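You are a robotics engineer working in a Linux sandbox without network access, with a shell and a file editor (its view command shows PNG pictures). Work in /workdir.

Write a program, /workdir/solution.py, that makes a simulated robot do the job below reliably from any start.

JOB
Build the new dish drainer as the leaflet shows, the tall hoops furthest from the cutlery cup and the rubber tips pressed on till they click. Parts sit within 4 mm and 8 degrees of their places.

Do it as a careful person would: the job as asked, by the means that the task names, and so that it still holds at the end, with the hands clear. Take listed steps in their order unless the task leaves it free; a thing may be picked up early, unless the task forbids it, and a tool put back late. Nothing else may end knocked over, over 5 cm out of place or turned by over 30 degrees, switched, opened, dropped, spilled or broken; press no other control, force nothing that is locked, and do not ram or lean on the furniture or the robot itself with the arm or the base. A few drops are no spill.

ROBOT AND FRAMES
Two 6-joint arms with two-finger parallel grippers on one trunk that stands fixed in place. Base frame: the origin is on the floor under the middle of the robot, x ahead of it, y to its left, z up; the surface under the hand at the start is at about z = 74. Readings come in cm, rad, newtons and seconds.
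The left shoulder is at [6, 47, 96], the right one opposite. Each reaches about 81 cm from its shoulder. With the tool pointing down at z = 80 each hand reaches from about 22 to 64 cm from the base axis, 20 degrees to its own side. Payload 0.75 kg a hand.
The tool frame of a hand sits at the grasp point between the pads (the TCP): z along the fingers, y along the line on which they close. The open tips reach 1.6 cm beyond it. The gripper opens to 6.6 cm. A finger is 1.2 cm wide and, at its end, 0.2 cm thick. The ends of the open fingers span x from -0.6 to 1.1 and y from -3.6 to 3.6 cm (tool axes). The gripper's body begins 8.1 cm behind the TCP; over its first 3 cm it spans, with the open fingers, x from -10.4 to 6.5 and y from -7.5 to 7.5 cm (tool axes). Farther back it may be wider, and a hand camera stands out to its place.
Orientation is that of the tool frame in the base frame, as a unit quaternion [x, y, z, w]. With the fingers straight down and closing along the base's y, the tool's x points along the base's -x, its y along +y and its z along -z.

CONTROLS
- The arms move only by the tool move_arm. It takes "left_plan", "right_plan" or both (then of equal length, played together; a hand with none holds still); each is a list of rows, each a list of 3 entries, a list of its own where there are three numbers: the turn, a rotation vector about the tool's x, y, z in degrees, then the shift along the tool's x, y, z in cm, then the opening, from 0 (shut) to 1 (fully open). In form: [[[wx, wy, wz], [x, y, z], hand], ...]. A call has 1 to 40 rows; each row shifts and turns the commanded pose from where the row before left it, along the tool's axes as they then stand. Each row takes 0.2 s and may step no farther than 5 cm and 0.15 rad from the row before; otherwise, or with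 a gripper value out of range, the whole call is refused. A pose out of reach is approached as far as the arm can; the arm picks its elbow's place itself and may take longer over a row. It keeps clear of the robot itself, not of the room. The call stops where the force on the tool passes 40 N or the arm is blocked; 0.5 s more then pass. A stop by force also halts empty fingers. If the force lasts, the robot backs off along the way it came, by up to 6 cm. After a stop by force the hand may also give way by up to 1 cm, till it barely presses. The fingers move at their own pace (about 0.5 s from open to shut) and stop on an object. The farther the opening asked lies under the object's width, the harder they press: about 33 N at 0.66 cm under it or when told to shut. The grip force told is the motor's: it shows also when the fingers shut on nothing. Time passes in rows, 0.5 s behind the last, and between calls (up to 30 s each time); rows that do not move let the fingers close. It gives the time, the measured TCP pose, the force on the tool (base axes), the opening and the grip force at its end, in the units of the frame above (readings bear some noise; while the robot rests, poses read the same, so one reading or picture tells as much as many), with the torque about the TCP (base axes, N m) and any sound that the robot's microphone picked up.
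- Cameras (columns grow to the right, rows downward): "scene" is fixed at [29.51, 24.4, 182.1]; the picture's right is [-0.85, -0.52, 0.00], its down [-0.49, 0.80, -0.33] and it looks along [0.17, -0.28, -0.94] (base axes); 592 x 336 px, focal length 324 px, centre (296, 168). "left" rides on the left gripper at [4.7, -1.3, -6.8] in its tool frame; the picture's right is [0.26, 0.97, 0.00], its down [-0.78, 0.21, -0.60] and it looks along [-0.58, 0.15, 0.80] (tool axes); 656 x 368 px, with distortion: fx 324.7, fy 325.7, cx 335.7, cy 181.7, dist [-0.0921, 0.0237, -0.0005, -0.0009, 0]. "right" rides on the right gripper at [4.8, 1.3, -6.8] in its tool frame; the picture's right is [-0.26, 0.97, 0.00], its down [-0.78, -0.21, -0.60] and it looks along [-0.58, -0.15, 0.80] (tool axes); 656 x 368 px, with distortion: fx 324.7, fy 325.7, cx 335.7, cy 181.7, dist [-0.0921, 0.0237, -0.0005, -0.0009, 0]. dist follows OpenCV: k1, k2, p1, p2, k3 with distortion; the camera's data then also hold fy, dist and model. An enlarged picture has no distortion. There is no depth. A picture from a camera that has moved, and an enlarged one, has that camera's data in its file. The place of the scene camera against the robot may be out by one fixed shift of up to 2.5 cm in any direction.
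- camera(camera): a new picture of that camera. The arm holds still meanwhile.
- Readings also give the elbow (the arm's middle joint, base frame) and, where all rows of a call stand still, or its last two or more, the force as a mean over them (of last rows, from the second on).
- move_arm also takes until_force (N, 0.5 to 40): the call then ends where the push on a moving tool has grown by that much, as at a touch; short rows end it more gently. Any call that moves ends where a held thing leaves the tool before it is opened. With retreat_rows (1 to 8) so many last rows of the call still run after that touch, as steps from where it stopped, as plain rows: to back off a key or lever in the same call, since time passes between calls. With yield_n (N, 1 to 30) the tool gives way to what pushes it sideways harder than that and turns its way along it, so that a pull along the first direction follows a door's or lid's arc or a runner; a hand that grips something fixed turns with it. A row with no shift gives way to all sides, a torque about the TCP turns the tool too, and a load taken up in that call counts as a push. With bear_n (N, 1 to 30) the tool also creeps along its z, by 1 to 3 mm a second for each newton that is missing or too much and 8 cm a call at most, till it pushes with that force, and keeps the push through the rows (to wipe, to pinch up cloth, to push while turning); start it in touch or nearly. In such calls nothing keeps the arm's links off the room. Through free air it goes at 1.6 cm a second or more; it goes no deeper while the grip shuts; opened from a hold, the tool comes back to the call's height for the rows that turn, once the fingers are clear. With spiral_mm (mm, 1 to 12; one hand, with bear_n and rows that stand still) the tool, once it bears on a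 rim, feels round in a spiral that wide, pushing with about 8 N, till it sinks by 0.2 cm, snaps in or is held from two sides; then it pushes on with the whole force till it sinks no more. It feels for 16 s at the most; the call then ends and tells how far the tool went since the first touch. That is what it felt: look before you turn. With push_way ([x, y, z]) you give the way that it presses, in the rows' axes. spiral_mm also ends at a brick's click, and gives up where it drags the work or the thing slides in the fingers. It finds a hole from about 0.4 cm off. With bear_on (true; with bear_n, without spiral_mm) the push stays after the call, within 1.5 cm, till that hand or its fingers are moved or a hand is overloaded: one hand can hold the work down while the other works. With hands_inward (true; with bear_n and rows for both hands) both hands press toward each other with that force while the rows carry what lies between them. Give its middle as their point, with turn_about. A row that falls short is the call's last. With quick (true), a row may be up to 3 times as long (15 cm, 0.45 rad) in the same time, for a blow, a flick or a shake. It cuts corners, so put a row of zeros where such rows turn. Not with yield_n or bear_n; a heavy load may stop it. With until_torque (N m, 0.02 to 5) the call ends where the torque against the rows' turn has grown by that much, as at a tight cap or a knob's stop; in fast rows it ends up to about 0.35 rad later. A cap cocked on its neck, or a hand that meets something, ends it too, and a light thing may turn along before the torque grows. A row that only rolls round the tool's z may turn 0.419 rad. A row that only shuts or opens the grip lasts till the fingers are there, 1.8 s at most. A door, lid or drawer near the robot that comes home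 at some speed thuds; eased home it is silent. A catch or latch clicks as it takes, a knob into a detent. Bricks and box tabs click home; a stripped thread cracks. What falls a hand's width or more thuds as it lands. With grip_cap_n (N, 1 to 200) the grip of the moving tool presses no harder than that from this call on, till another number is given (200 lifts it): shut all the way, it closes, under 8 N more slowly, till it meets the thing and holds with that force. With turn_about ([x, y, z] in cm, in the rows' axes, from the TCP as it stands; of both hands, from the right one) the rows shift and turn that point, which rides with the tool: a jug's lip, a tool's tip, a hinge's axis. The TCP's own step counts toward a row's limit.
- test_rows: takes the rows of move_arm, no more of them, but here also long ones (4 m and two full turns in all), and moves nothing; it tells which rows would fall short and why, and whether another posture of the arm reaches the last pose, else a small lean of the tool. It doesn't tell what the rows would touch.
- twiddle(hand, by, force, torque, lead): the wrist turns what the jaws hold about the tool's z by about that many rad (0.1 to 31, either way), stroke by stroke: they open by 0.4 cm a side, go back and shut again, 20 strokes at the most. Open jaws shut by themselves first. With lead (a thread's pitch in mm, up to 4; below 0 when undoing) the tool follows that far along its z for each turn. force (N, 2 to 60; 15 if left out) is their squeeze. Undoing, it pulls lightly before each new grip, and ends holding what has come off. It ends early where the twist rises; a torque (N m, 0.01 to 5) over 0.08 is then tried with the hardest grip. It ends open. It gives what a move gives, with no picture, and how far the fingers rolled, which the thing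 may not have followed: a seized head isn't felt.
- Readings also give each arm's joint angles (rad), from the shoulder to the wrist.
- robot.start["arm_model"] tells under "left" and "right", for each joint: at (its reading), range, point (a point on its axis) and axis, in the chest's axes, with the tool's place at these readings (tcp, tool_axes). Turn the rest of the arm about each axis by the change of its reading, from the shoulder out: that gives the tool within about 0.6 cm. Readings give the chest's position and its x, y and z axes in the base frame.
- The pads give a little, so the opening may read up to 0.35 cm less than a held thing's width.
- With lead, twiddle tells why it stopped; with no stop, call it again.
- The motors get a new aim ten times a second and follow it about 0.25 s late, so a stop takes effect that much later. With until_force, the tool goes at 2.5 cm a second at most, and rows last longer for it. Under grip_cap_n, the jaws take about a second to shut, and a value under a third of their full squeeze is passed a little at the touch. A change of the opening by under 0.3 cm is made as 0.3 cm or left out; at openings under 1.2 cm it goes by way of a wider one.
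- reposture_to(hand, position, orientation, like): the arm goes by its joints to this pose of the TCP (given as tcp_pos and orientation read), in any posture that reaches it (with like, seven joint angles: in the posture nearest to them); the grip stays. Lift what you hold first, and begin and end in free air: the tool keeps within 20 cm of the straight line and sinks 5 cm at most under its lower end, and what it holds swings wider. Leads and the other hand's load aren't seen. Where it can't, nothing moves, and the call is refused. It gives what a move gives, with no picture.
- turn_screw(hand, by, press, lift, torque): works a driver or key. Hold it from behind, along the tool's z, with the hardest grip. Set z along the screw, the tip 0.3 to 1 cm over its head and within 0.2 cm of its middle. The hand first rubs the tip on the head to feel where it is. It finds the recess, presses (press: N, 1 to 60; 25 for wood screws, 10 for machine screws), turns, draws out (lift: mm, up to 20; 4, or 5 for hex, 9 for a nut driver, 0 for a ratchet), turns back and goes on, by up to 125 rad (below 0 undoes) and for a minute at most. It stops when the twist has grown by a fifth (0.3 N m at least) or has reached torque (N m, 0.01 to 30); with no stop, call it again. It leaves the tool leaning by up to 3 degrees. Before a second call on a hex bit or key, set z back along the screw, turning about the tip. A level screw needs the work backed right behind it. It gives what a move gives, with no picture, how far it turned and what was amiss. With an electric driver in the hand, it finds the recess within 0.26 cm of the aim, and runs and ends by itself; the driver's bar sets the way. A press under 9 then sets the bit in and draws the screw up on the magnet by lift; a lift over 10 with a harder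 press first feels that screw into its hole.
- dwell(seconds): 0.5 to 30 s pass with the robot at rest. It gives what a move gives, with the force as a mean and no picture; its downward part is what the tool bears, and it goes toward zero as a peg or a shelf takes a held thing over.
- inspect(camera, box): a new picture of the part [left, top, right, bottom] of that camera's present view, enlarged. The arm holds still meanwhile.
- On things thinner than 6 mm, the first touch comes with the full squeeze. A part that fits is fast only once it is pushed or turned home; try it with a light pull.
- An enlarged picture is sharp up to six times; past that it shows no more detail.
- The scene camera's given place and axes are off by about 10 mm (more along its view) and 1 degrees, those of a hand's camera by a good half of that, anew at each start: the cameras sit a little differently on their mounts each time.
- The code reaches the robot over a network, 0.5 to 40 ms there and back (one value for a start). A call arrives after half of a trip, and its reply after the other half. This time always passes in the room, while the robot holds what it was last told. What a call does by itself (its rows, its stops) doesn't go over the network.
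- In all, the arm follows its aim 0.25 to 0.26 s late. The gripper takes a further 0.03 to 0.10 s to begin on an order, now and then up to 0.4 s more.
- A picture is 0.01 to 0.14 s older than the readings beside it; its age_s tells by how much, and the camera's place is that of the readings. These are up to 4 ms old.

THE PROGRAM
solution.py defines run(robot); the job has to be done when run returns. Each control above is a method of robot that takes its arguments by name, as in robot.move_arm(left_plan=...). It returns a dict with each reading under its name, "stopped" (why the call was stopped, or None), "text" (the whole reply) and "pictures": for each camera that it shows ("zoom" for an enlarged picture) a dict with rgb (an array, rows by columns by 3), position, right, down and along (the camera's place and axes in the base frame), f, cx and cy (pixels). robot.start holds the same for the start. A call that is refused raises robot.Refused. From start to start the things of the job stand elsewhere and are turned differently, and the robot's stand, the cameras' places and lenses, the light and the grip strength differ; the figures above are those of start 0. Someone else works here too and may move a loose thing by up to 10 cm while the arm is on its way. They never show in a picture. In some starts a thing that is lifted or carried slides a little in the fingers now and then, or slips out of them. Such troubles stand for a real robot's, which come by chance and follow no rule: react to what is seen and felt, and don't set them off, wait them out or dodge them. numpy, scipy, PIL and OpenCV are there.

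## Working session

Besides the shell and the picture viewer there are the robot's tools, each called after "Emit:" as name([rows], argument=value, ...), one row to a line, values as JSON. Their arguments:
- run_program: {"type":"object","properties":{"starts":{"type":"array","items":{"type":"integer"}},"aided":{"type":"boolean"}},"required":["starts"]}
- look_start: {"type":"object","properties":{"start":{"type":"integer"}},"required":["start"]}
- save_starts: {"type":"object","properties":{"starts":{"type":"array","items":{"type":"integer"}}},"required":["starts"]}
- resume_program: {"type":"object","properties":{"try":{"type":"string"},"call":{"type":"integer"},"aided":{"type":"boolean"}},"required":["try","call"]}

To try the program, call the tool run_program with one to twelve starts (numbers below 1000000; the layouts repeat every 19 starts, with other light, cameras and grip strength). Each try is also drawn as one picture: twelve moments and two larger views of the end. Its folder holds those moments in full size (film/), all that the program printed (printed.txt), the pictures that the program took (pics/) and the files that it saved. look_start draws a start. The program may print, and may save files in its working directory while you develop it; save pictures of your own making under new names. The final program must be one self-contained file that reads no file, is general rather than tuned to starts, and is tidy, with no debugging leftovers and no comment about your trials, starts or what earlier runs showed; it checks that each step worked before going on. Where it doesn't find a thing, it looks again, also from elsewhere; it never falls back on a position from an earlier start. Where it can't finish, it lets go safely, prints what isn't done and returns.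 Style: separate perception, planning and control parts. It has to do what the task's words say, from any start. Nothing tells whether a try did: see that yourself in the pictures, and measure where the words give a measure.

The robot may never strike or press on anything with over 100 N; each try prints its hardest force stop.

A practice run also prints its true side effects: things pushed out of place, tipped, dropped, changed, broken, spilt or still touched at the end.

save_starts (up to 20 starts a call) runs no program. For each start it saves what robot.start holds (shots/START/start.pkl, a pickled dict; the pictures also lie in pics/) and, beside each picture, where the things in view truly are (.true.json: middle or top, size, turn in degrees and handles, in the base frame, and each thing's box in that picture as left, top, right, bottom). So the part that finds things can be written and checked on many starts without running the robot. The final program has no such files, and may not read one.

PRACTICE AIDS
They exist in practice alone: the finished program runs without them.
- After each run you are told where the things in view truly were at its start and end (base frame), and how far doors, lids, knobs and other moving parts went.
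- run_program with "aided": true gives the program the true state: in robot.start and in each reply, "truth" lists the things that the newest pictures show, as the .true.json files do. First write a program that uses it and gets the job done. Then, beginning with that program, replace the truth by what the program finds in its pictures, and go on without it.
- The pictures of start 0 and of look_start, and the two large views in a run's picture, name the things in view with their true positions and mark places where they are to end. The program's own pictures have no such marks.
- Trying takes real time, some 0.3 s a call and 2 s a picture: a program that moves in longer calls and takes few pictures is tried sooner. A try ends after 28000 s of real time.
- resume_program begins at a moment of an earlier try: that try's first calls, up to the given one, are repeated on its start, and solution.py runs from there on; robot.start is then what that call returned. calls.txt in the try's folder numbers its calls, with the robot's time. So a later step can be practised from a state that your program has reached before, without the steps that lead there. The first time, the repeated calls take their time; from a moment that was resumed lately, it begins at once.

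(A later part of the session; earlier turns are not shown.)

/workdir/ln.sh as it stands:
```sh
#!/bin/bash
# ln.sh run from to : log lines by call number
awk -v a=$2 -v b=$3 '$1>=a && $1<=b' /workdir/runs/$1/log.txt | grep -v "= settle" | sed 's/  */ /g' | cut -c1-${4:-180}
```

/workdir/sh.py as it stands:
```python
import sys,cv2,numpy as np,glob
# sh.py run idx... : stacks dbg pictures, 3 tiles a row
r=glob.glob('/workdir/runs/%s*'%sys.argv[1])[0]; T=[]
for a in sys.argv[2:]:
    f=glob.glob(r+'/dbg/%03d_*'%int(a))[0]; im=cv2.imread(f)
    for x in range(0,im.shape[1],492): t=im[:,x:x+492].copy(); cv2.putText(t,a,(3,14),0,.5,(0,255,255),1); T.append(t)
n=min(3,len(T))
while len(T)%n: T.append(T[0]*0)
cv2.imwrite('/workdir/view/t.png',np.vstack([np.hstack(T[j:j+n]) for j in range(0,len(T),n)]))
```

```bash
cd /workdir; python3 lg.py 056 -q | cut -c1-190 | grep -v '^\s*$'
```

```text
## 056_start169
4 tall hoop: pickL inseL 0.02 b4 b7
    @330 PRINT Looking again, as the tall hoop did not go in.
    reco inseL 0.07 0.18/1.6
5 tall hoop: pickL inseL
    @384 PRINT Looking again, as the tall hoop has slid in the fingers.
    reco inseL 0.15 b4 b7
    @418 PRINT Looking again, as the tall hoop did not go in.
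    reco inseL 0.01 0.07/0.2
7 low hoop: pickL inseL 0.11 b4 b7
    @541 PRINT Looking again, as the low hoop did not go in.
    reco inseL 0.09 0.16/2.5
check: 0.09/0.1 0.13/0.4 0.04/0.4 0.06/0.4 0.22/3.2 0.02/0.4 0.13/2.8 0.18/3.7 0.07/0.7 0.13/1.0 0.09/0.2 0.05/0.2 0.12/0.3 0.05/0.2 0.08/0.8 0.13/0.5 0.24/1.3 0.19/0.2 0.16/0.6
    @1153 PRINT The drainer is built.
1157 2226  END real 1349 cpu 135 mb 381
## 056_start170
check: 0.22/3.6 0.05/0.4 0.04/0.0 0.26/3.5 0.24/3.4 0.05/0.4 0.04/0.3 0.14/3.2 0.01/0.4 0.04/0.8 0.08/0.1 0.12/0.1 0.04/0.2 0.10/1.5 0.14/0.6 0.04/0.3 0.30/0.1 0.03/0.4 0.09/0.5
    @1086 PRINT The drainer is built.
1090 2065  END real 1264 cpu 125 mb 381
## 056_start171
2 tall hoop: pickL inseL
    @234 PRINT Looking again, as the right arm finds no way aside.
    reco inseL
    @235 PRINT Looking again, as the right arm finds no way aside.
    reco inseL
    @236 PRINT Looking again, as the right arm finds no way aside.
    reco inseL
    @237 PRINT Looking again, as the right arm finds no way aside.
    reco inseL 0.05 0.17/3.8
5 tall hoop: pickL inseL 0.07 b4 b7
    @382 PRINT Looking again, as the tall hoop did not go in.
    reco inseL 0.07 0.07/0.1
6 low hoop: pickL handR inseR
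    @445 PRINT Looking again, as the low hoop has slid in the fingers.
    reco handL handR inseR 0.07 0.12/0.2
check: 0.13/0.5 0.10/0.3 0.26/3.6 0.27/3.5 0.06/0.4 0.24/3.2 0.04/0.5 0.10/0.5 0.12/0.4 0.13/0.7 0.08/0.4 0.11/0.4 0.09/0.5 0.06/1.1 0.04/0.1 0.10/0.4 0.24/0.9 0.14/0.2 0.05/0.2
    @1177 PRINT The drainer is built.
1181 2344  END real 1411 cpu 156 mb 381
## 056_start173
check: 0.20/3.1 0.10/1.0 0.16/0.5 0.24/3.3 0.20/4.0 0.21/3.8 0.16/0.8 0.15/0.4 0.15/0.6 0.10/0.5 0.08/1.8 0.12/0.2 0.11/0.6 0.13/0.8 0.26/0.1 0.18/0.5 0.29/0.7 0.13/1.0 0.07/0.6
    @1115 PRINT The drainer is built.
1119 2036  END real 1199 cpu 129 mb 380
## 056_start174
18 divider: pickR inseR 0.05 b4 b7
    @1036 PRINT Looking again, as the divider did not go in.
    reco 0.11/0.4 inseR 0.06 0.16/0.1 0.20/0.4
check: 0.11/0.3 0.06/0.4 0.02/0.4 0.02/0.3 0.04/0.4 0.28/3.5 0.08/0.3 0.08/0.2 0.06/0.5 0.02/0.9 0.01/0.4 0.06/0.2 0.06/0.2 0.10/0.9 0.01/1.1 0.10/1.1 0.25/0.5 0.13/1.0 0.11/0.8
    @1108 PRINT The drainer is built.
1112 2092  END real 1211 cpu 124 mb 380
## 056_start175
check: 0.19/3.5 0.09/0.7 0.05/0.4 0.26/3.5 0.26/3.4 0.06/0.2 0.03/0.3 0.05/0.2 0.08/0.3 0.08/0.9 0.11/0.2 0.10/0.2 0.13/0.2 0.03/0.7 0.03/0.7 0.07/0.6 0.11/0.2 0.13/0.4 0.12/0.3
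    @1098 PRINT The drainer is built.
1102 2085  END real 1219 cpu 117 mb 381
## 056_start186
4 tall hoop: pickL inseL
    @336 PRINT Looking again, as the tall hoop has slid in the fingers.
    reco inseL 0.09 0.22/1.5
check: 0.23/2.0 0.22/3.7 0.22/3.4 0.07/0.1 0.30/3.4 0.22/3.4 0.08/0.6 0.09/0.4 0.08/0.3 0.07/0.7 0.14/0.1 0.12/0.3 0.07/0.4 0.09/0.3 0.12/0.8 0.14/0.8 0.18/0.6 0.14/0.3 0.15/0.7
    @1250 PRINT The drainer is built.
1254 2338  END real 1395 cpu 142 mb 381
## 056_start522
4 tall hoop: pickL handR inseR 0.05 b4 b7
    @414 PRINT Looking again, as the tall hoop did not go in.
    reco inseR 0.09 b4 0.02/0.2
14 tip: pickR inseR 0.06 b6 b10 b14 b18 b22
    @1059 PRINT Looking again, as the tip did not go in.
    reco 0.06/0.1 inseR 0.06 b6 b10 b14 b18
    @1094 !! move_arm stopped in row 2 (right hand): the held thing left the tool; the commanded pose is now the measured one stopped in row 2 (right hand): the held thing left the tool; the
    @1094 PRINT Looking again, as the right arm was stopped: stopped in row 2 (right hand): the held thing left the tool; the commanded pose is now the measured one.
    reco find surv
    @1116 find tip 0 of 1 086_find 086_find
    @1128 find tip 0 of 1 087_find 087_find
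    @1140 find tip 0 of 1 088_find 088_find
    @1152 find tip 0 of 1 089_find 089_find
    @1164 find tip 0 of 1 090_find 090_find
    @1176 find tip 0 of 1 091_find 091_find
    @1188 find tip 0 of 1 092_find 092_find
    @1200 find tip 0 of 1 093_find 093_find
    @1212 find tip 0 of 1 094_find 094_find
    @1224 find tip 0 of 1 095_find 095_find
    @1236 find tip 0 of 1 096_find 096_find
    @1248 find tip 0 of 1 097_find 097_find
    @1260 find tip 0 of 1 098_find 098_find
    @1272 find tip 0 of 1 099_find 099_find
    @1284 find tip 0 of 1 100_find 100_find
    @1284 PRINT Looking again, as not found: tip.
    surv
    @1298 find tip 0 of 1 102_find 102_find
    @1310 find tip 0 of 1 103_find 103_find
    @1322 find tip 0 of 1 104_find 104_find
    @1334 find tip 0 of 1 105_find 105_find
    @1347 find tip 0 of 1 106_find 106_find
    @1359 find tip 0 of 1 107_find 107_find
    @1371 find tip 0 of 1 108_find 108_find
    @1383 find tip 0 of 1 109_find 109_find
    @1395 find tip 0 of 1 110_find 110_find
    @1408 find tip 0 of 1 111_find 111_find
    @1420 find tip 0 of 1 112_find 112_find
    @1432 find tip 0 of 1 113_find 113_find
    @1444 find tip 0 of 1 114_find 114_find
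    @1444 PRINT Looking again, as not found: tip.
    surv
    @1458 find tip 0 of 1 116_find 116_find
    @1470 find tip 0 of 1 117_find 117_find
    @1482 find tip 0 of 1 118_find 118_find
    @1495 find tip 0 of 1 119_find 119_find
    @1507 find tip 0 of 1 120_find 120_find
    @1519 find tip 0 of 1 121_find 121_find
    @1531 find tip 0 of 1 122_find 122_find
    @1543 find tip 0 of 1 123_find 123_find
    @1555 find tip 0 of 1 124_find 124_find
    @1567 find tip 0 of 1 125_find 125_find
    @1581 find tip 0 of 1 126_find 126_find
    @1593 find tip 0 of 1 127_find 127_find
    @1605 find tip 0 of 1 128_find 128_find
    @1605 PRINT Looking again, as not found: tip.
    @1605 PRINT Gave up: one mishap followed another. Not put in: tip (2), sponge dish (1), cup (1), divider (1)
1609 3328  END real 1777 cpu 238 mb 381
```

```bash
cd /workdir; ./ln.sh 056_start522 935 1104 210
```

```text
 936 1815 gripped right 1.26
 937 1816 = choose seat post -> post[61.95 -49.85 76.87 h-177 l0.3] plan 0.2 r(-0.2,-0.0,10.1 p29 l0 c0.0) insert r(-0.2,-0.0,10.1 p29 l0 c0.0) 
 937 1816 > insert post[61.95 -49.85 76.87 h-177 l0.3] seat post r(-0.2,-0.0,10.1 p29 l0 c0.0)
 940 1826 = measure left 0.80 1 -> fit q0.81 n64 v1 d0.067 step [-0. -0. 0.] [-0.03 0.05 -0. ] 072_measure
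 940 1826 = deck left -> 0.06 
 947 1838 = measure left -> fit q1.56 n192 v3 d0.056 step [-0.2 0.2 -0.4] [-0.1 0.09 -0.07] 073_measure
 947 1838 = in_hand post[62.04 -18.11 82.41 h-146 l0.3] -> 
 948 1844 = park left -> 
 958 1855 = _line_up post[61.78 -17.88 77.45 h-147 l0.3] -> 0.09 
 970 1881 = measure left -> fit q1.39 n166 v4 d0.195 step [-0.1 2.4 -0.1] [-0.05 -0.04 0.03] 074_measure
 970 1881 = _lower post[61.88 -17.86 75.77 h-147 l1.9] -> True 
 970 1881 LOWERED post True 0.18 0.33
 978 1894 = measure left -> fit q1.59 n128 v2 d0.059 step [ 0.2 0.3 -0. ] [-0.08 0.05 -0.01] 075_measure
 978 1894 = at_rest post[61.80 -17.92 75.43 h-147 l0.3] -> 
 978 1894 SEATED post [ 0.06 0.01 -0.01] lean 0.3 
 978 1894 ==== seat 13 tip real 1053
 978 1894 = choose seat tip -> tip[38.20 -44.27 74.34 h-7 l0.2] plan 0.6 r(0.3,0.0,1.6 p30 l0 c0.1) insert r(0.3,0.0,1.6 p30 l0 c0.0) 
 978 1894 > pick tip[38.20 -44.27 74.34 h-7 l0.2] r(0.3,0.0,1.6 p30 l0 c0.1)
 982 1900 = glance tip[38.24 -44.24 74.36 h-112 l0.2] -> True fit q1.14 n57 v1 d0.066 step [ 0.1 -0.1 -0.2] [-0.05 -0.02 0. ] 076_glance
 985 1904 gripped right 1.54
 986 1905 = choose seat tip -> tip[38.27 -44.23 76.68 h-112 l0.3] plan 0.7 r(0.2,0.1,1.5 p30 l0 c0.0) insert r(0.2,0.1,1.5 p30 l0 c0.1) 
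 986 1905 > insert tip[38.27 -44.23 76.68 h-112 l0.3] seat tip r(0.2,0.1,1.5 p30 l0 c0.1)
 991 1920 = measure left -> fit q1.61 n137 v2 d0.049 step [-0.1 -0.1 -0. ] [-0.01 0.03 -0.06] 077_measure
 991 1920 = at_rest post[61.31 -10.41 75.38 h-147 l0.2] -> 
 999 1938 = measure left -> fit q1.06 n87 v4 d0.067 step [ 0.2 -0.2 0. ] [-0.04 -0.11 0.03] 078_measure
 999 1938 = in_hand tip[61.69 -10.64 93.23 h-147 l1.3] -> 
1000 1942 = park left -> 
1010 1954 = _line_up tip[61.32 -10.38 87.78 h-147 l0.4] -> 0.07 
1012 1957 bear 6 off [0.14 0.13 0.51] F [3.0, 1.7, 12.5] turn 0.7
1013 1958 !! move_arm None heard: snap 
1013 1958 bear 10 off [0.02 0.06 0.09] F [1.3, 1.1, 14.5] turn 0.3
1013 1958 = _press tip[61.28 -10.34 86.47 h-146 l0.4] -> True 
1020 1975 = measure left -> fit q1.13 n111 v2 d0.044 step [-0.3 -0.2 0. ] [-0.03 -0.04 0.11] 079_measure
1020 1975 = at_rest tip[61.26 -10.36 86.48 h-147 l0.2] -> 
1020 1975 SEATED post [ 0.03 0.03 -0.06] lean 0.2 
1020 1975 SEATED tip [-0.04 0.03 0.11] lean 0.4 
1020 1975 ==== seat 14 tip real 1114
1020 1975 = choose seat tip -> tip[38.20 -38.77 74.36 h-117 l0.1] plan 0.7 r(0.4,0.0,1.6 p40 l0 c0.0) insert r(0.4,0.0,1.6 p40 l0 c0.0) 
1020 1975 > pick tip[38.20 -38.77 74.36 h-117 l0.1] r(0.4,0.0,1.6 p40 l0 c0.0)
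1021 1980 = park left -> 
1024 1985 = glance tip[38.19 -38.73 74.32 h93 l0.1] -> True fit q1.14 n39 v1 d0.074 step [-0. 0.1 0. ] [ 0.06 -0.01 0.01] 080_glance
1028 1990 gripped right 1.5
1029 1991 = choose seat tip -> tip[38.04 -38.69 76.67 h93 l0.2] plan 0.7 r(0.3,-0.0,1.6 p40 l0 c0.0) insert r(0.3,-0.0,1.6 p40 l0 c0.0) 
1029 1991 > insert tip[38.04 -38.69 76.67 h93 l0.2] seat tip r(0.3,-0.0,1.6 p40 l0 c0.0)
1034 2008 = measure left -> fit q1.73 n120 v2 d0.054 step [-0.1 -0.1 -0. ] [ 0.01 0. -0.11] 081_measure
1034 2008 = at_rest post[60.84 -2.91 75.45 h-147 l0.1] -> 
1040 2022 = measure left -> fit q0.92 n79 v3 d0.069 step [ 0.7 1.7 -0.3] [ 0. -0.04 0.2 ] 082_measure
1040 2022 = in_hand tip[61.22 -3.00 92.83 h-147 l1.4] -> 
1041 2028 = park left -> 
1051 2041 = _line_up tip[60.84 -2.85 87.83 h-146 l0.2] -> 0.06 
1053 2044 bear 6 off [0.33 0.1 0.55] F [8.5, 7.4, 10.6] turn 1.2
1054 2045 bear 10 off [0.18 0.02 0.1 ] F [-3.9, -3.3, 12.0] turn 0.7
1055 2046 bear 14 off [-0.08 -0.19 -1.56] F [9.3, 8.6, 10.9] turn 1.3
1056 2047 bear 18 off [-0.19 -0.37 -2.31] F [4.8, 2.6, 9.2] turn 1.9
1057 2048 bear 22 off [-0.27 -0.61 -2.91] F [-2.3, -3.8, 11.8] turn 2.7
1058 2055 slow miss [0.24 0.03 0.48] turn 0.7
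1058 2055 = _press tip[61.11 -2.87 87.84 h-146 l0.7] -> False 
1059 2056 X insert the tip did not go in 
1059 2056 PRINT Looking again, as the tip did not go in.
1059 2056 > recover tip[61.21 -2.82 89.98 h-146 l1.5] False
1060 2058 SEATED post [0.05 0.04 0.01] lean 0.1 
1060 2058 = choose seat tip -> tip[61.21 -2.80 90.09 h-146 l1.6] plan 0.7 r(0.4,-0.1,1.7 p41 l0 c0.0) insert r(0.4,-0.1,1.7 p41 l0 c0.1) 
1060 2058 > insert tip[61.21 -2.80 90.09 h-146 l1.6] seat tip r(0.4,-0.1,1.7 p41 l0 c0.1)
1068 2086 = measure left -> fit q1.57 n205 v3 d0.060 step [-0.5 10.5 -0. ] [-0.13 0.03 0.3 ] 083_measure
1068 2086 = at_rest post[60.97 -2.86 75.74 h-147 l10.6] -> 
1078 2102 = measure left -> fit q0.83 n64 v5 d0.078 step [-0. -1.2 0. ] [-0. 0. -0.] 084_measure
1078 2102 = in_hand tip[58.90 -3.99 93.38 h-146 l23.0] -> 
1088 2112 = _line_up tip[59.34 -4.00 88.08 h-147 l10.8] -> 0.06 
1090 2115 bear 6 off [0.26 0.11 0.83] F [-8.4, -6.5, 11.7] turn 1.1
1091 2116 bear 10 off [0.35 0.11 0.76] F [5.4, 4.5, 16.0] turn 1.1
1092 2117 bear 14 off [0.26 0.05 0.28] F [8.4, 6.5, 19.2] turn 0.7
1093 2118 bear 18 off [-0.15 -0.27 -1.87] F [8.9, 6.5, 15.7] turn 1.8
1094 2119 !! move_arm stopped in row 2 (right hand): the held thing left the tool; the commanded pose is now the measured one stopped in row 2 (right hand): the held thing left the tool; the commanded pose is n
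1094 2119 X _press the right arm was stopped: stopped in row 2 (right hand): the held thing left the tool; the commanded pose is now the measured one 
1094 2119 X insert the right arm was stopped: stopped in row 2 (right hand): the held thing left the tool; the commanded pose is now the measured one 
1094 2119 PRINT Looking again, as the right arm was stopped: stopped in row 2 (right hand): the held thing left the tool; the commanded pose is now the measured one.
1094 2119 > recover tip[57.76 -5.56 80.53 h-147 l3.4] False
1095 2121 > find_anew tip[57.76 -5.56 80.54 h-147 l3.4]
1104 2139 = measure right 0.80 1 -> fit q0.69 n99 v2 d0.055 step [ 0. -0. 0.1] [-0.07 -0.02 0. ] 085_measure
1104 2139 = deck right -> 0.10 
1104 2139 > survey 
```

```bash
cd /workdir; cat src/76_handler.py
```

```text
# ======================================================================================
# Control: handling parts
# ======================================================================================
TCP = np.zeros((1, 3))


def cornered(corner, tilt, aside, twist=0.0):
    """Tilts a box down toward this corner of its bottom, shifts it that way along both its sides, and twists it."""
    way = np.sign(corner) * (1, 1, 0)
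    return pose(rot_z(twist) @ rotation(tilt * cross(Z, way)), corner + aside * way) @ pose(None, -corner)


class Handler:
    """Picks parts up, passes them from hand to hand, sets them down and puts them in their seats."""

    def __init__(self, world, mover, inspector):
        self.world, self.mover, self.inspector = world, mover, inspector

    def _grip(self, arm, part, grasp):
        """Goes in from the stand-off and shuts the jaws on the part."""
        tool = part.pose @ grasp.frame
        arm.glide(backed(tool, STAND_OFF * 0.65), 5)
        arm.settle(backed(tool, STAND_OFF * 0.6), TCP, 0.1)
        arm.glide(tool, 3)
        if np.linalg.norm(arm.miss(tool, TCP)) > 0.7 or arm.settle(tool, TCP, 0.12, tries=3) > 0.3:
            raise Trouble(f"the fingers did not get round the {part.kind.name}")
        if not max(grasp.width - 0.55, 0.08) < arm.grip() < grasp.width + 0.35:
            arm.set_jaws(grasp.opening)
            raise Trouble(f"the fingers did not close on the {part.kind.name}")

    def _let_go(self, part, seat=None):
        arm, opening = part.holder, part.grasp.opening
        part.pass_to(None, seat=seat)
        arm.bear(arm.q, 0)
        arm.set_jaws(opening)
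        arm.glide(backed(arm.tool, STAND_OFF), 4)
        self.mover.withdraw(arm)

    def _approach(self, arm, part, grasp):
        """Takes the open hand to the stand-off before a part."""
        tool = part.pose @ grasp.frame
        ready = backed(tool, STAND_OFF)
        self.mover.withdraw(arm)
        arm.set_jaws(grasp.opening)
        self.mover.bring(arm, Space(self.world, arm, others=[]).way_out(ready, Z, grasp.opening), [ready, tool])
        arm.glide(ready, 8)

    def pick(self, part, hold):
        arm, grasp = hold.arm, hold.grasp
        part.pose = hold.frame
        self._approach(arm, part, grasp)
        if not self.inspector.glance(arm, part):
            self.inspector.at_rest(arm, part)
            self._approach(arm, part, grasp)
        self._grip(arm, part, grasp)
        part.home = part.pose
        part.pass_to(arm, grasp)
        arm.glide(shifted(arm.tool, 2.5 * Z), 4)
        self.mover.withdraw(arm)
        if fallen(part.home):
            self.mover.disentangle(arm)

    def hand_over(self, part, hold):
        giver, taker, grasp = part.holder, hold.arm, hold.grasp
        self.mover.bring(giver, hold.frame @ inverse(part.relative))
        self.inspector.in_hand(part)
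        if hands_apart(part.grasp.moved(inverse(part.relative)), grasp, giver.hand) < 0.3:
            raise Trouble(f"the {part.kind.name} has slid in the fingers")
        tool = part.pose @ grasp.frame
        taker.set_jaws(grasp.opening)
        self.mover.bring(taker, Space(self.world, taker).way_out(tool, -tool[:3, 2], grasp.opening, STAND_OFF))
        self._grip(taker, part, grasp)
        opening = part.grasp.opening
        part.pass_to(taker, grasp)
        giver.set_jaws(opening)
        giver.glide(Space(self.world, giver).way_out(giver.tool, -giver.tool[:3, 2], opening, STAND_OFF), 5)

    def _over(self, part, frame, height):
        """The tool pose that holds the part so high over this pose."""
        return shifted(frame, height * Z) @ inverse(part.relative)

    def _stops(self, part, frame):
        """Tool poses on the way down to this pose of the part, and on the way off without it."""
        there = self._over(part, frame, 0)
        return [shifted(backed(there, back), rise * Z) for back in (0, STAND_OFF) for rise in (0, 6, 12)]

    def _bring_over(self, part, frame, height):
        arm, low = part.holder, self._over(part, frame, height)
        self.mover.bring(arm, Space(self.world, arm, others=[]).way_out(low, Z, arm.opening), self._stops(part, frame))

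    def _check_in_hand(self, part, frame):
        """Measures how the part sits in the fingers, and gives up the way to frame if that has changed much."""
        before = part.relative
        self.inspector.in_hand(part)
        if np.linalg.norm(apply(before, part.body.marks) - apply(part.relative, part.body.marks), axis=1).max() > 1.2:
            raise Trouble(f"the {part.kind.name} has slid in the fingers")
        self.mover.make_room(part.holder, self._stops(part, frame))

    def set_down(self, part, hold):
        arm = part.holder
        self._bring_over(part, hold.frame, 3)
        self._check_in_hand(part, hold.frame)
        arm.glide(self._over(part, hold.frame, 0.6), 5)
        arm.glide(self._over(part, hold.frame, -0.1), 2)
        part.pose = hold.frame
        self._let_go(part)
        self.inspector.at_rest(arm.partner, part)

    def put_away(self, part):
        """Gets rid of a held part, with no look at how it sits in the fingers."""
        plan = Planner(self.world, part, None).way_down()
        if not plan.way:
            raise Trouble(f"no place was found to lay the {part.kind.name} down")
        self._bring_over(part, plan.second.frame, 3)
        part.holder.glide(self._over(part, plan.second.frame, 0.15), 3)
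        self._let_go(part)

    def draw_deck(self, hold, distance):
        """Takes the deck by its ledge and draws it so far toward the robot. It turns a little as it comes."""
        world, arm, ledge = self.world, hold.arm, Part(self.world, LEDGE, hold.frame)
        self._approach(arm, ledge, hold.grasp)
        self._grip(arm, ledge, hold.grasp)
        start, way = arm.tool, -world.deck[:3, 1]
        q = arm.chain.reach(shifted(start, distance * way))
        for force in range(0, 22, 3):
            arm.bear(q, force, way)
            if (arm.tool - start)[:3, 3] @ way > distance - 0.5:
                break
        arm.bear(arm.q, 0)
        shift = (arm.tool - start)[:3, 3] * (1, 1, 0)
        world.deck = shifted(world.deck @ LEDGE_PLACE, shift) @ pose(rot_z(-0.035 * shift @ way)) @ inverse(LEDGE_PLACE)
        arm.set_jaws(hold.grasp.opening)
        arm.glide(backed(arm.tool, STAND_OFF), 4)
        self.inspector.deck(arm)

    def _goal(self, part, seat):
        """The seat's pose, turned as the part is."""
        return min(self.world.seat_pose(seat) @ turns(part.kind), key=lambda frame: gap(frame, part.pose)[1])

    def _offset(self, part, goal):
        """How far the part's feet are beside their places, and how high over them."""
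        offsets = apply(part.pose, part.body.feet) - apply(goal, part.body.feet)
        return np.linalg.norm(offsets[:, :2], axis=1).max(), offsets[:, 2].mean()

    def _line_up(self, part, goal):
        """Comes down in short steps till the part is just over its seat and in line with it."""
        arm, depth = part.holder, part.kind.depth
        for tolerance in (0.07, 0.09, 0.12, 0.15, 0.19, 0.23):
            arm.glide(self._over(part, goal, depth + 1.5), 5)
            for height in (1.1, 0.8, 0.55, 0.35):
                arm.follow([arm.chain.reach(self._over(part, goal, depth + height))], 0.15, learn=0.6)
            if self._offset(part, goal)[0] < tolerance:
                break
        return self._offset(part, goal)[0]

    def _sink(self, part, goal, height, enough):
        """Lowers a part toward this height. If it is held up above enough, it is pressed straight down so that its seat
        can guide it. Tells whether it got that low."""
        arm = part.holder
        arm.glide(self._over(part, goal, height), 3)
        for force in (4, 7):
            if (reached := self._offset(part, goal)[1]) > enough:
                arm.bear(arm.chain.reach(self._over(part, goal, reached)), force)
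        return self._offset(part, goal)[1] < enough

    def _lower(self, part, goal):
        """Lowers a part into its seat as far as it goes freely. Tells whether it is in, and has not swung past it."""
        self._line_up(part, goal)
        start, depth = self._offset(part, goal)[1], part.kind.depth
        stages = [(start - 0.9, start - 0.7)] + [(height, height + 0.8) for height in np.arange(depth - 2.0, 0.5, -2.2)]
        if not all(self._sink(part, goal, *stage) for stage in stages):
            return False
        self._sink(part, goal, -0.35, 0.45)
        part.holder.relax()
        self.inspector.held(part, 0.2)
        self.mover.make_room(part.holder, self._stops(part, goal))
        aside, height = self._offset(part, goal)
        return aside < 0.7 and height < 0.9

    def _entry(self, part, goal, dip):
        """The corner by which a tub goes in, and its tilt: firmly held, steep, and with room for the hand."""
        arm, space = part.holder, Space(self.world, part.holder, others=[], loaded=False)

        def rating(entry):
            corner, tilt = entry
            q = arm.chain.reach(self._over(part, goal @ cornered(corner, tilt, 0.1), dip))
            way = unit(apply(goal, corner) - goal[:3, 3])
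            firmness = way @ (0.3 * (arm.tool - part.pose)[:3, 3] + 0.2 * unit(arm.tool[:3, 3] - arm.chain.shoulder))
            return 4 * min(space.clearance(q, arm.opening), 10 * arm.chain.room(q), 0.3) + firmness + 8 * tilt

        tilts = [tilt for tilt in (0.06, 0.09) if tilt * part.body.high[2] < 0.5]
        return max(itertools.product(part.body.feet, tilts), key=rating)

    def _tip_in(self, part, goal):
        """Brings a tub in by one corner, moves that into the corner of the frame, and presses it there while the tub is
        righted with a wiggle. Tells whether it has gone down."""
        arm, dip = part.holder, part.kind.depth - 0.7
        corner, tilt = self._entry(part, goal, dip)
        self._line_up(part, goal @ cornered(corner, tilt, -0.3))
        for aside in (-0.3, 0.3):
            arm.glide(self._over(part, goal @ cornered(corner, tilt, aside), dip), 2)
        push = goal[:3, :3] @ [*1.5 * np.sign(corner[:2]), -4]
        for share, twist in [(1, 0), (0.4, 0), (0.3, 0.03), (0.2, -0.03), (0, 0)]:
            arm.glide(self._over(part, goal @ cornered(corner, share * tilt, 0.1, twist), 0), 2.4, push)
        return self._offset(part, goal)[1] < 0.55

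    def _press(self, part, goal):
        """Presses a tip ever harder, bringing it back in line as it drifts, till it clicks. Tells whether it did."""
        arm, snaps, aim = part.holder, part.holder.snaps, goal
        self._line_up(part, goal)
        arm.glide(self._over(part, goal, 0.5), 3)
        for force in (6, 10, 14, 18, 22) if self._offset(part, goal)[1] < 1.3 else ():
            aside, height = self._offset(part, goal)
            if arm.snaps > snaps or aside > 0.6 or force > 10 and height > 0.9:
                break
            aim = shifted(aim, (aside > 0.3) * (goal - part.pose)[:3, 3] * (0.5, 0.5, 0))
            arm.bear(arm.chain.reach(self._over(part, aim, 0)), force)
        if arm.snaps == snaps:
            # The tip may yet click as the hand eases off. It then takes the post along, which has to go down again.
            arm.glide(self._over(part, goal, 0.9), 2)
            if arm.snaps > snaps:
                arm.glide(self._over(part, goal, 0.1), 2)
        return arm.snaps > snaps

    def insert(self, part, seat, hold):
        arm, observer, height = part.holder, part.holder.partner, part.kind.depth + 2
        self._bring_over(part, hold.frame, height)
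        if seat.base:
            self.inspector.at_rest(observer, seat.base.part)
        elif self.inspector.deck(observer) > 1.0:
            raise Trouble("the deck has been moved")
        arm.glide(self._over(part, self._goal(part, seat), height + 3), 8)
        self._check_in_hand(part, self._goal(part, seat))
        goal = self._goal(part, seat)
        put_in = self._press if part.kind is TIP else self._tip_in if part.body.hollow else self._lower
        if not put_in(part, shifted(goal, 0.12 * (part.mishaps > 1) * rot_z(2.4 * part.mishaps) @ X)):
            arm.glide(shifted(arm.tool, (height - self._offset(part, goal)[1]) * Z), 4)
            raise Trouble(f"the {part.kind.name} did not go in")
        part.pose, seat.part = goal, part
        self._let_go(part, seat)
        self.inspector.at_rest(observer, part)
```

```bash
cd /workdir; python3 sh.py 056_start522 81 82 83 84; ls runs/056_start522/film
```

```text
00_0s.png
01_60s.png
02_165s.png
03_275s.png
04_543s.png
05_826s.png
06_1142s.png
07_1415s.png
08_1937s.png
09_2386s.png
10_3099s.png
11_3328s.png
```

View /workdir/view/t.png

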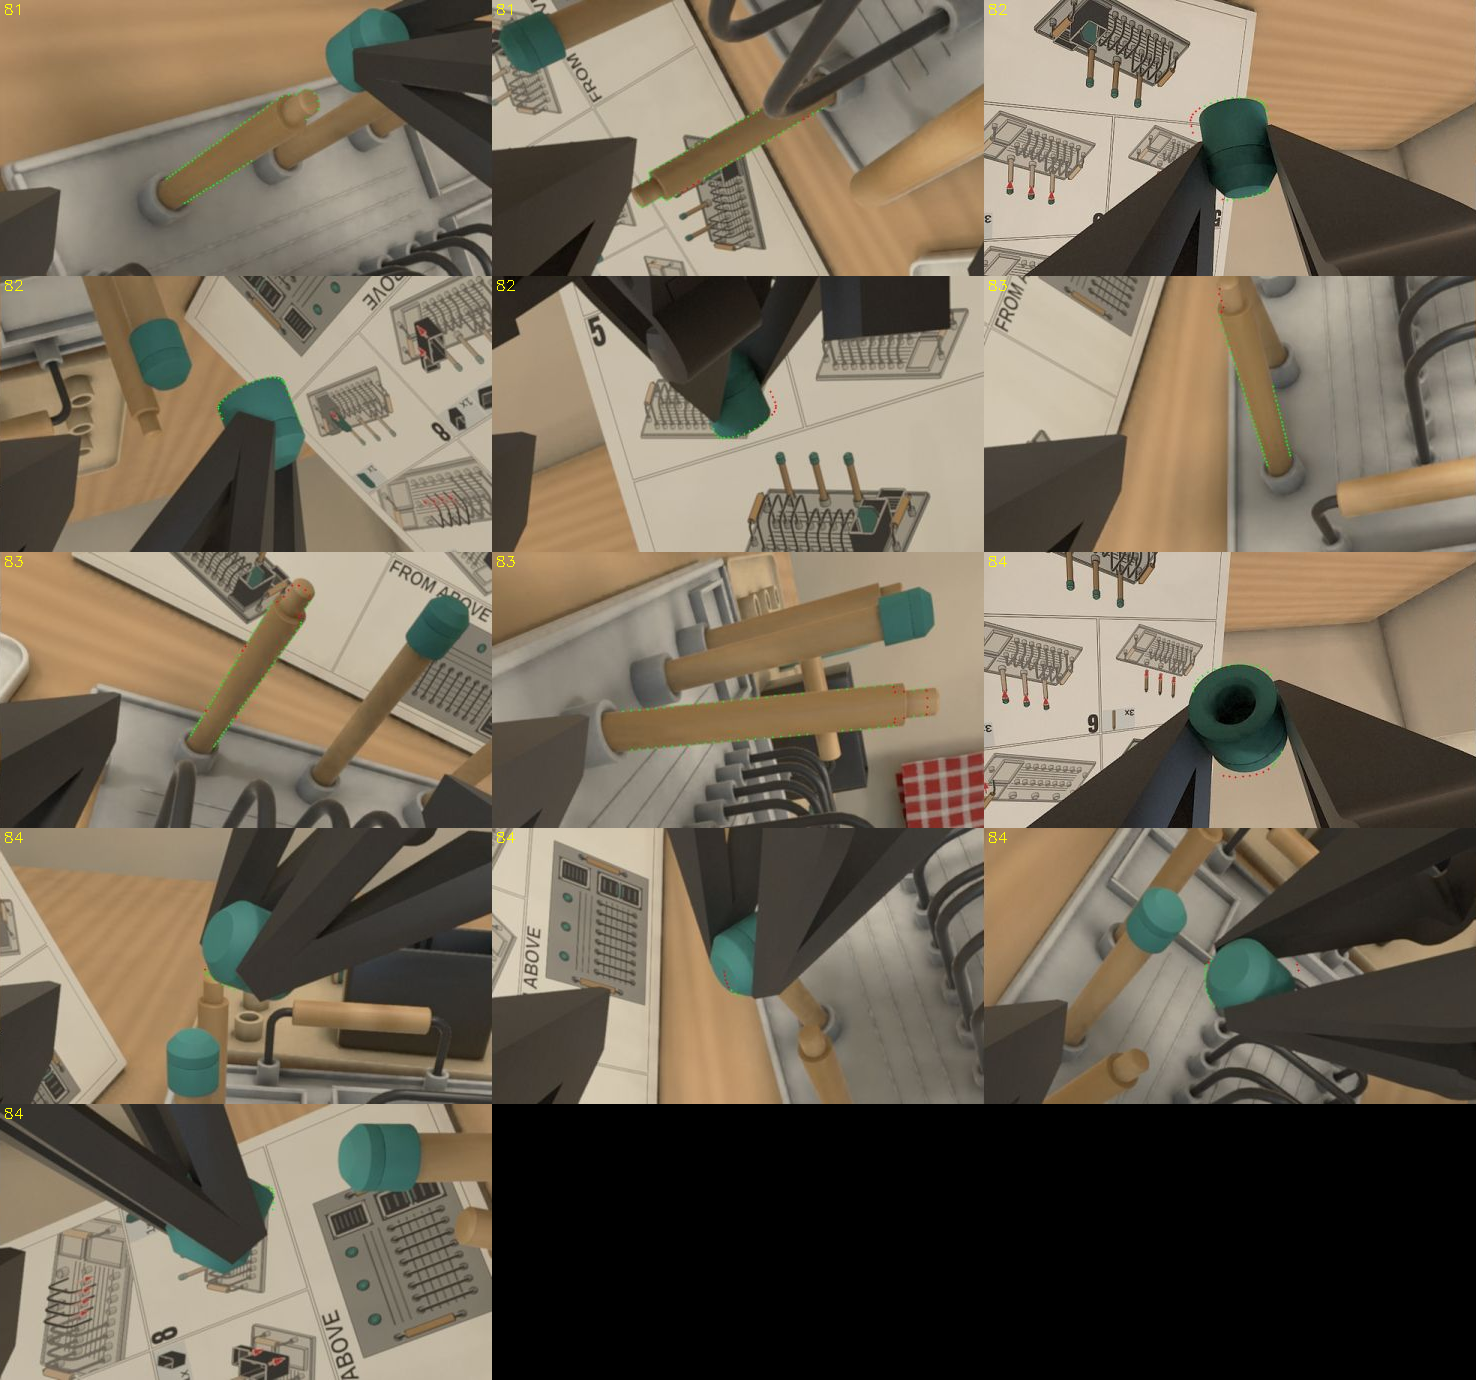

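View /workdir/runs/056_start522/film.png

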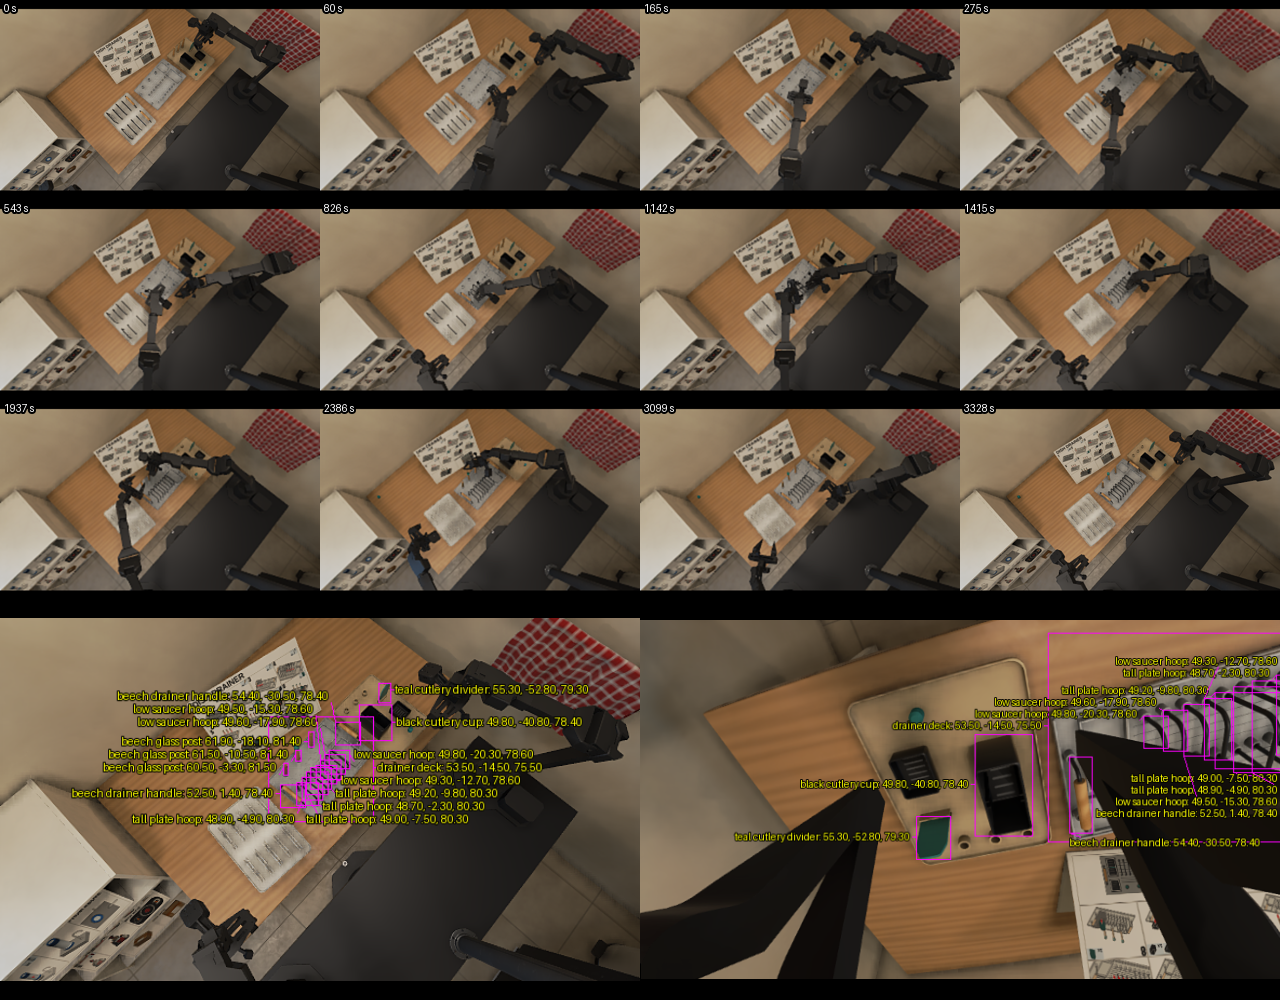

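```bash
cd /workdir; sed -n 75,260p src/74_inspector.py
```

```text
            self._free(arm)
            for _ in range(count // len(arms)):
                after = self._visit(arm, self.sights.for_region(arm, points, known))
                if after is not None:
                    known = after
                    views.append(self._snap(arm))
        return Search(views, low, high, self.world.table) if len(views) > 1 else None

    def _fit(self, views, subject):
        fit = Fit(views, subject)
        if fit.quality > self.GOOD:
            return fit
        wide = Fit(views, subject._replace(spread=np.multiply(subject.spread, 3.5)))
        return max(fit, Fit(views, subject._replace(guess=wide.pose)), key=lambda fit: fit.quality)

    def measure(self, arm, subject, without, steepest=1.3, fewest=2, others=(), holder=None):
        """The fit of a subject to new pictures from this arm and to the other views, or None if it does not show.
        If the subject rides on a holder, the fit is as if that had stayed where it is now."""
        still = holder and holder.tool
        self._free(arm)
        things, views, fit = self.world.things(without), [], None
        known = np.diag(1 / np.square(subject.spread))
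        while len(views) < fewest + 2:
            known = self._visit(arm, self.sights.for_subject(arm, subject, things, known, steepest, not views))
            if known is None:
                break
            views.append(covered(self._snap(arm, subject), things))
            if holder:
                views[-1].pose = still @ inverse(holder.tool) @ views[-1].pose
            if len(views) >= fewest:
                fit = self._fit([*others, *views], subject)
                if fit.quality < self.GOOD and len(views) > fewest:
                    latest = self._fit([*others, *views[-fewest:]], subject)
                    fit = latest if latest.quality > fit.quality + 0.2 else fit
                if fit.quality > self.GOOD and fit.doubt < 0.07:
                    break
        return fit if fit and fit.quality > self.FAIR else None

    def held(self, part, most_doubt):
        """Measures a held part with the other hand's camera; a tip is small enough to show in the holder's own, too.
        Tells whether it showed clearly enough."""
        arm, tool = part.holder, part.holder.tool
        subject = Subject(part.body, part.pose, backed(tool, -0.5), (0.05, 0.08, 0.04, 0.3, 0.15, 0.3), 0)
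        own = [covered(self._snap(arm, subject), self.world.things([part]))] if part.kind is TIP else []
        fit = self.measure(arm.partner, subject, [part], others=own, holder=arm)
        if clear := bool(fit) and fit.doubt < most_doubt:
            part.relative = inverse(tool) @ fit.pose
        return clear

    def in_hand(self, part):
        """Measures how a part sits in the fingers. Where it shows badly, it is held out for that and brought back."""
        arm, there = part.holder, part.holder.tool
        if not self.held(part, 0.12):
            self.mover.park(arm.partner)
            self.mover.withdraw(arm)
            self._visit(arm, [(q, True) for q in self.sights.held_out(arm)])
            if not self.held(part, np.inf):
                raise Lost(part)
            self.mover.bring(arm, there)

    def at_rest(self, arm, part):
        """Measures a part that no hand holds. A loose one has to show well, since it may have been shifted along
        some of its edges; that is asked less strictly once searches have brought nothing better."""
        least = 0 if part.placed or part.kind is POST else 0.62 - 0.06 * self.losses[part.kind]
        fit = self.measure(arm, resting(part), [part])
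        if not fit or fit.quality < least:
            self.losses[part.kind] += bool(fit)
            raise Lost(part)
        part.pose = fit.pose
        return fit

    def which_way_round(self, arm, part):
        """Looks closely at a post or a tip that may have tumbled, since from afar its two ends are much alike.
        In doubt, a tip is taken to stand upright."""
        fits, middle = [self.at_rest(arm, part)], 0.48 * part.body.high[2] * Z
        for turn in [part.pose[:3, :3] @ rot_x(np.pi)] + [np.eye(3)] * part.kind.stands:
            part.pose = pose(turn, apply(fits[0].pose, middle)) @ pose(None, -middle)
            fits.append(self._fit(fits[0].views, resting(part)))
        part.pose = max(fits, key=lambda fit: fit.quality - 0.15 * fallen(fit.pose)).pose

    def near_hand(self, part):
        """Searches all round the fingers for a part that has swung in them. Tells whether it is there."""
        arm, reach = part.holder, part.body.size + 1
        search = self.seek([arm.partner], arm.tool[:3, 3] - reach, arm.tool[:3, 3] + reach, 4)
        for frame in search.find(part.kind, 1, self.world.things([part]), upright=False) if search else []:
            if part.body.clearance(frame, apply(arm.tool, np.outer([-1, 0, 1], Z)), 9) < 1:
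                part.pose = frame
                return True
        return False

    def glance(self, arm, part):
        """Tells whether a part shows, from where the hand stands, as it should, and then corrects its pose a little."""
        subject = resting(part)._replace(pivot=backed(arm.tool, -STAND_OFF), spread=(0.02, 0.02, 0.03, 0.15, 0.2, 0.06))
        fit = Fit([covered(self._snap(arm), self.world.things([part]))], subject)
        if fit.quality > self.GOOD:
            part.pose = fit.pose
        return fit.quality > self.GOOD

    def overview(self, parts):
        """Looks over the deck, and gives those of these parts that do not show clearly where they should be."""
        world, unclear = self.world, []
        corners = apply(world.deck, block((-17, -12, 1), (17, 12, 13)))
        views = []
        for arm in world.arms.values():
            search = self.seek([arm], corners.min(axis=0), corners.max(axis=0), 3)
            views += search.views if search else []
            self.mover.park(arm)
        for part in parts:
            fit = Fit([covered(view, world.things([part])) for view in views], resting(part)) if views else None
            if fit and fit.quality > self.GOOD and fit.doubt < 0.12:
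                part.pose = fit.pose
            else:
                unclear.append(part)
        return unclear

    def _sockets(self, arm, fewest):
        """The deck's pose by the holes of its sockets, or None if they are not near their places."""
        deck = self.world.deck
        subject = Subject(HOLES, deck, deck, (1e-4, 1e-4, 0.008, 0.15, 0.15, 0.03), 0)
        fit = self.measure(arm, subject, [DECK], 0.8, fewest)
        return stay_pose([*fit.pose[:2, 3], heading(fit.pose)], self.world.table) if fit and fit.quality > 0.5 else None

    def _deck_anew(self, arm):
        """Searches for the deck by its holes and by the wires that stand in them."""
        world = self.world
        wires = [apply(inverse(world.deck) @ part.pose, part.body.core["black"]) for part in world.parts
                 if part.placed and part.kind in (HANDLE, TALL_HOOP, LOW_HOOP)]
        corners = apply(world.deck, block((-22, -17, 0), (22, 17, 13)))
        surveyed, world.surveyed = world.surveyed, False
        try:
            search = self.seek([arm], corners.min(axis=0), corners.max(axis=0), 4)
        finally:
            world.surveyed = surveyed
        loose = [(part.body, part.pose) for part in world.parts if not part.placed]
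        return search.stand(np.vstack([SOCKETS[:, :3], *wires]), world.deck, loose) if search else world.deck

    def deck(self, arm):
        """Checks where the deck stands, and finds it anew if it has been moved. Tells how far it has gone."""
        world, before = self.world, self.world.deck
        for attempt in range(5):
            found = self._sockets(arm, 3 if attempt else 1)
            if found is None:
                world.deck = self._deck_anew(arm)
                continue
            moved = np.linalg.norm(apply(found, HOLES.box) - apply(before, HOLES.box), axis=1).max()
            if moved < 0.15 or attempt:
                world.deck = before if moved < 0.15 else found
                return moved
        raise Trouble("the deck was not found again")
```

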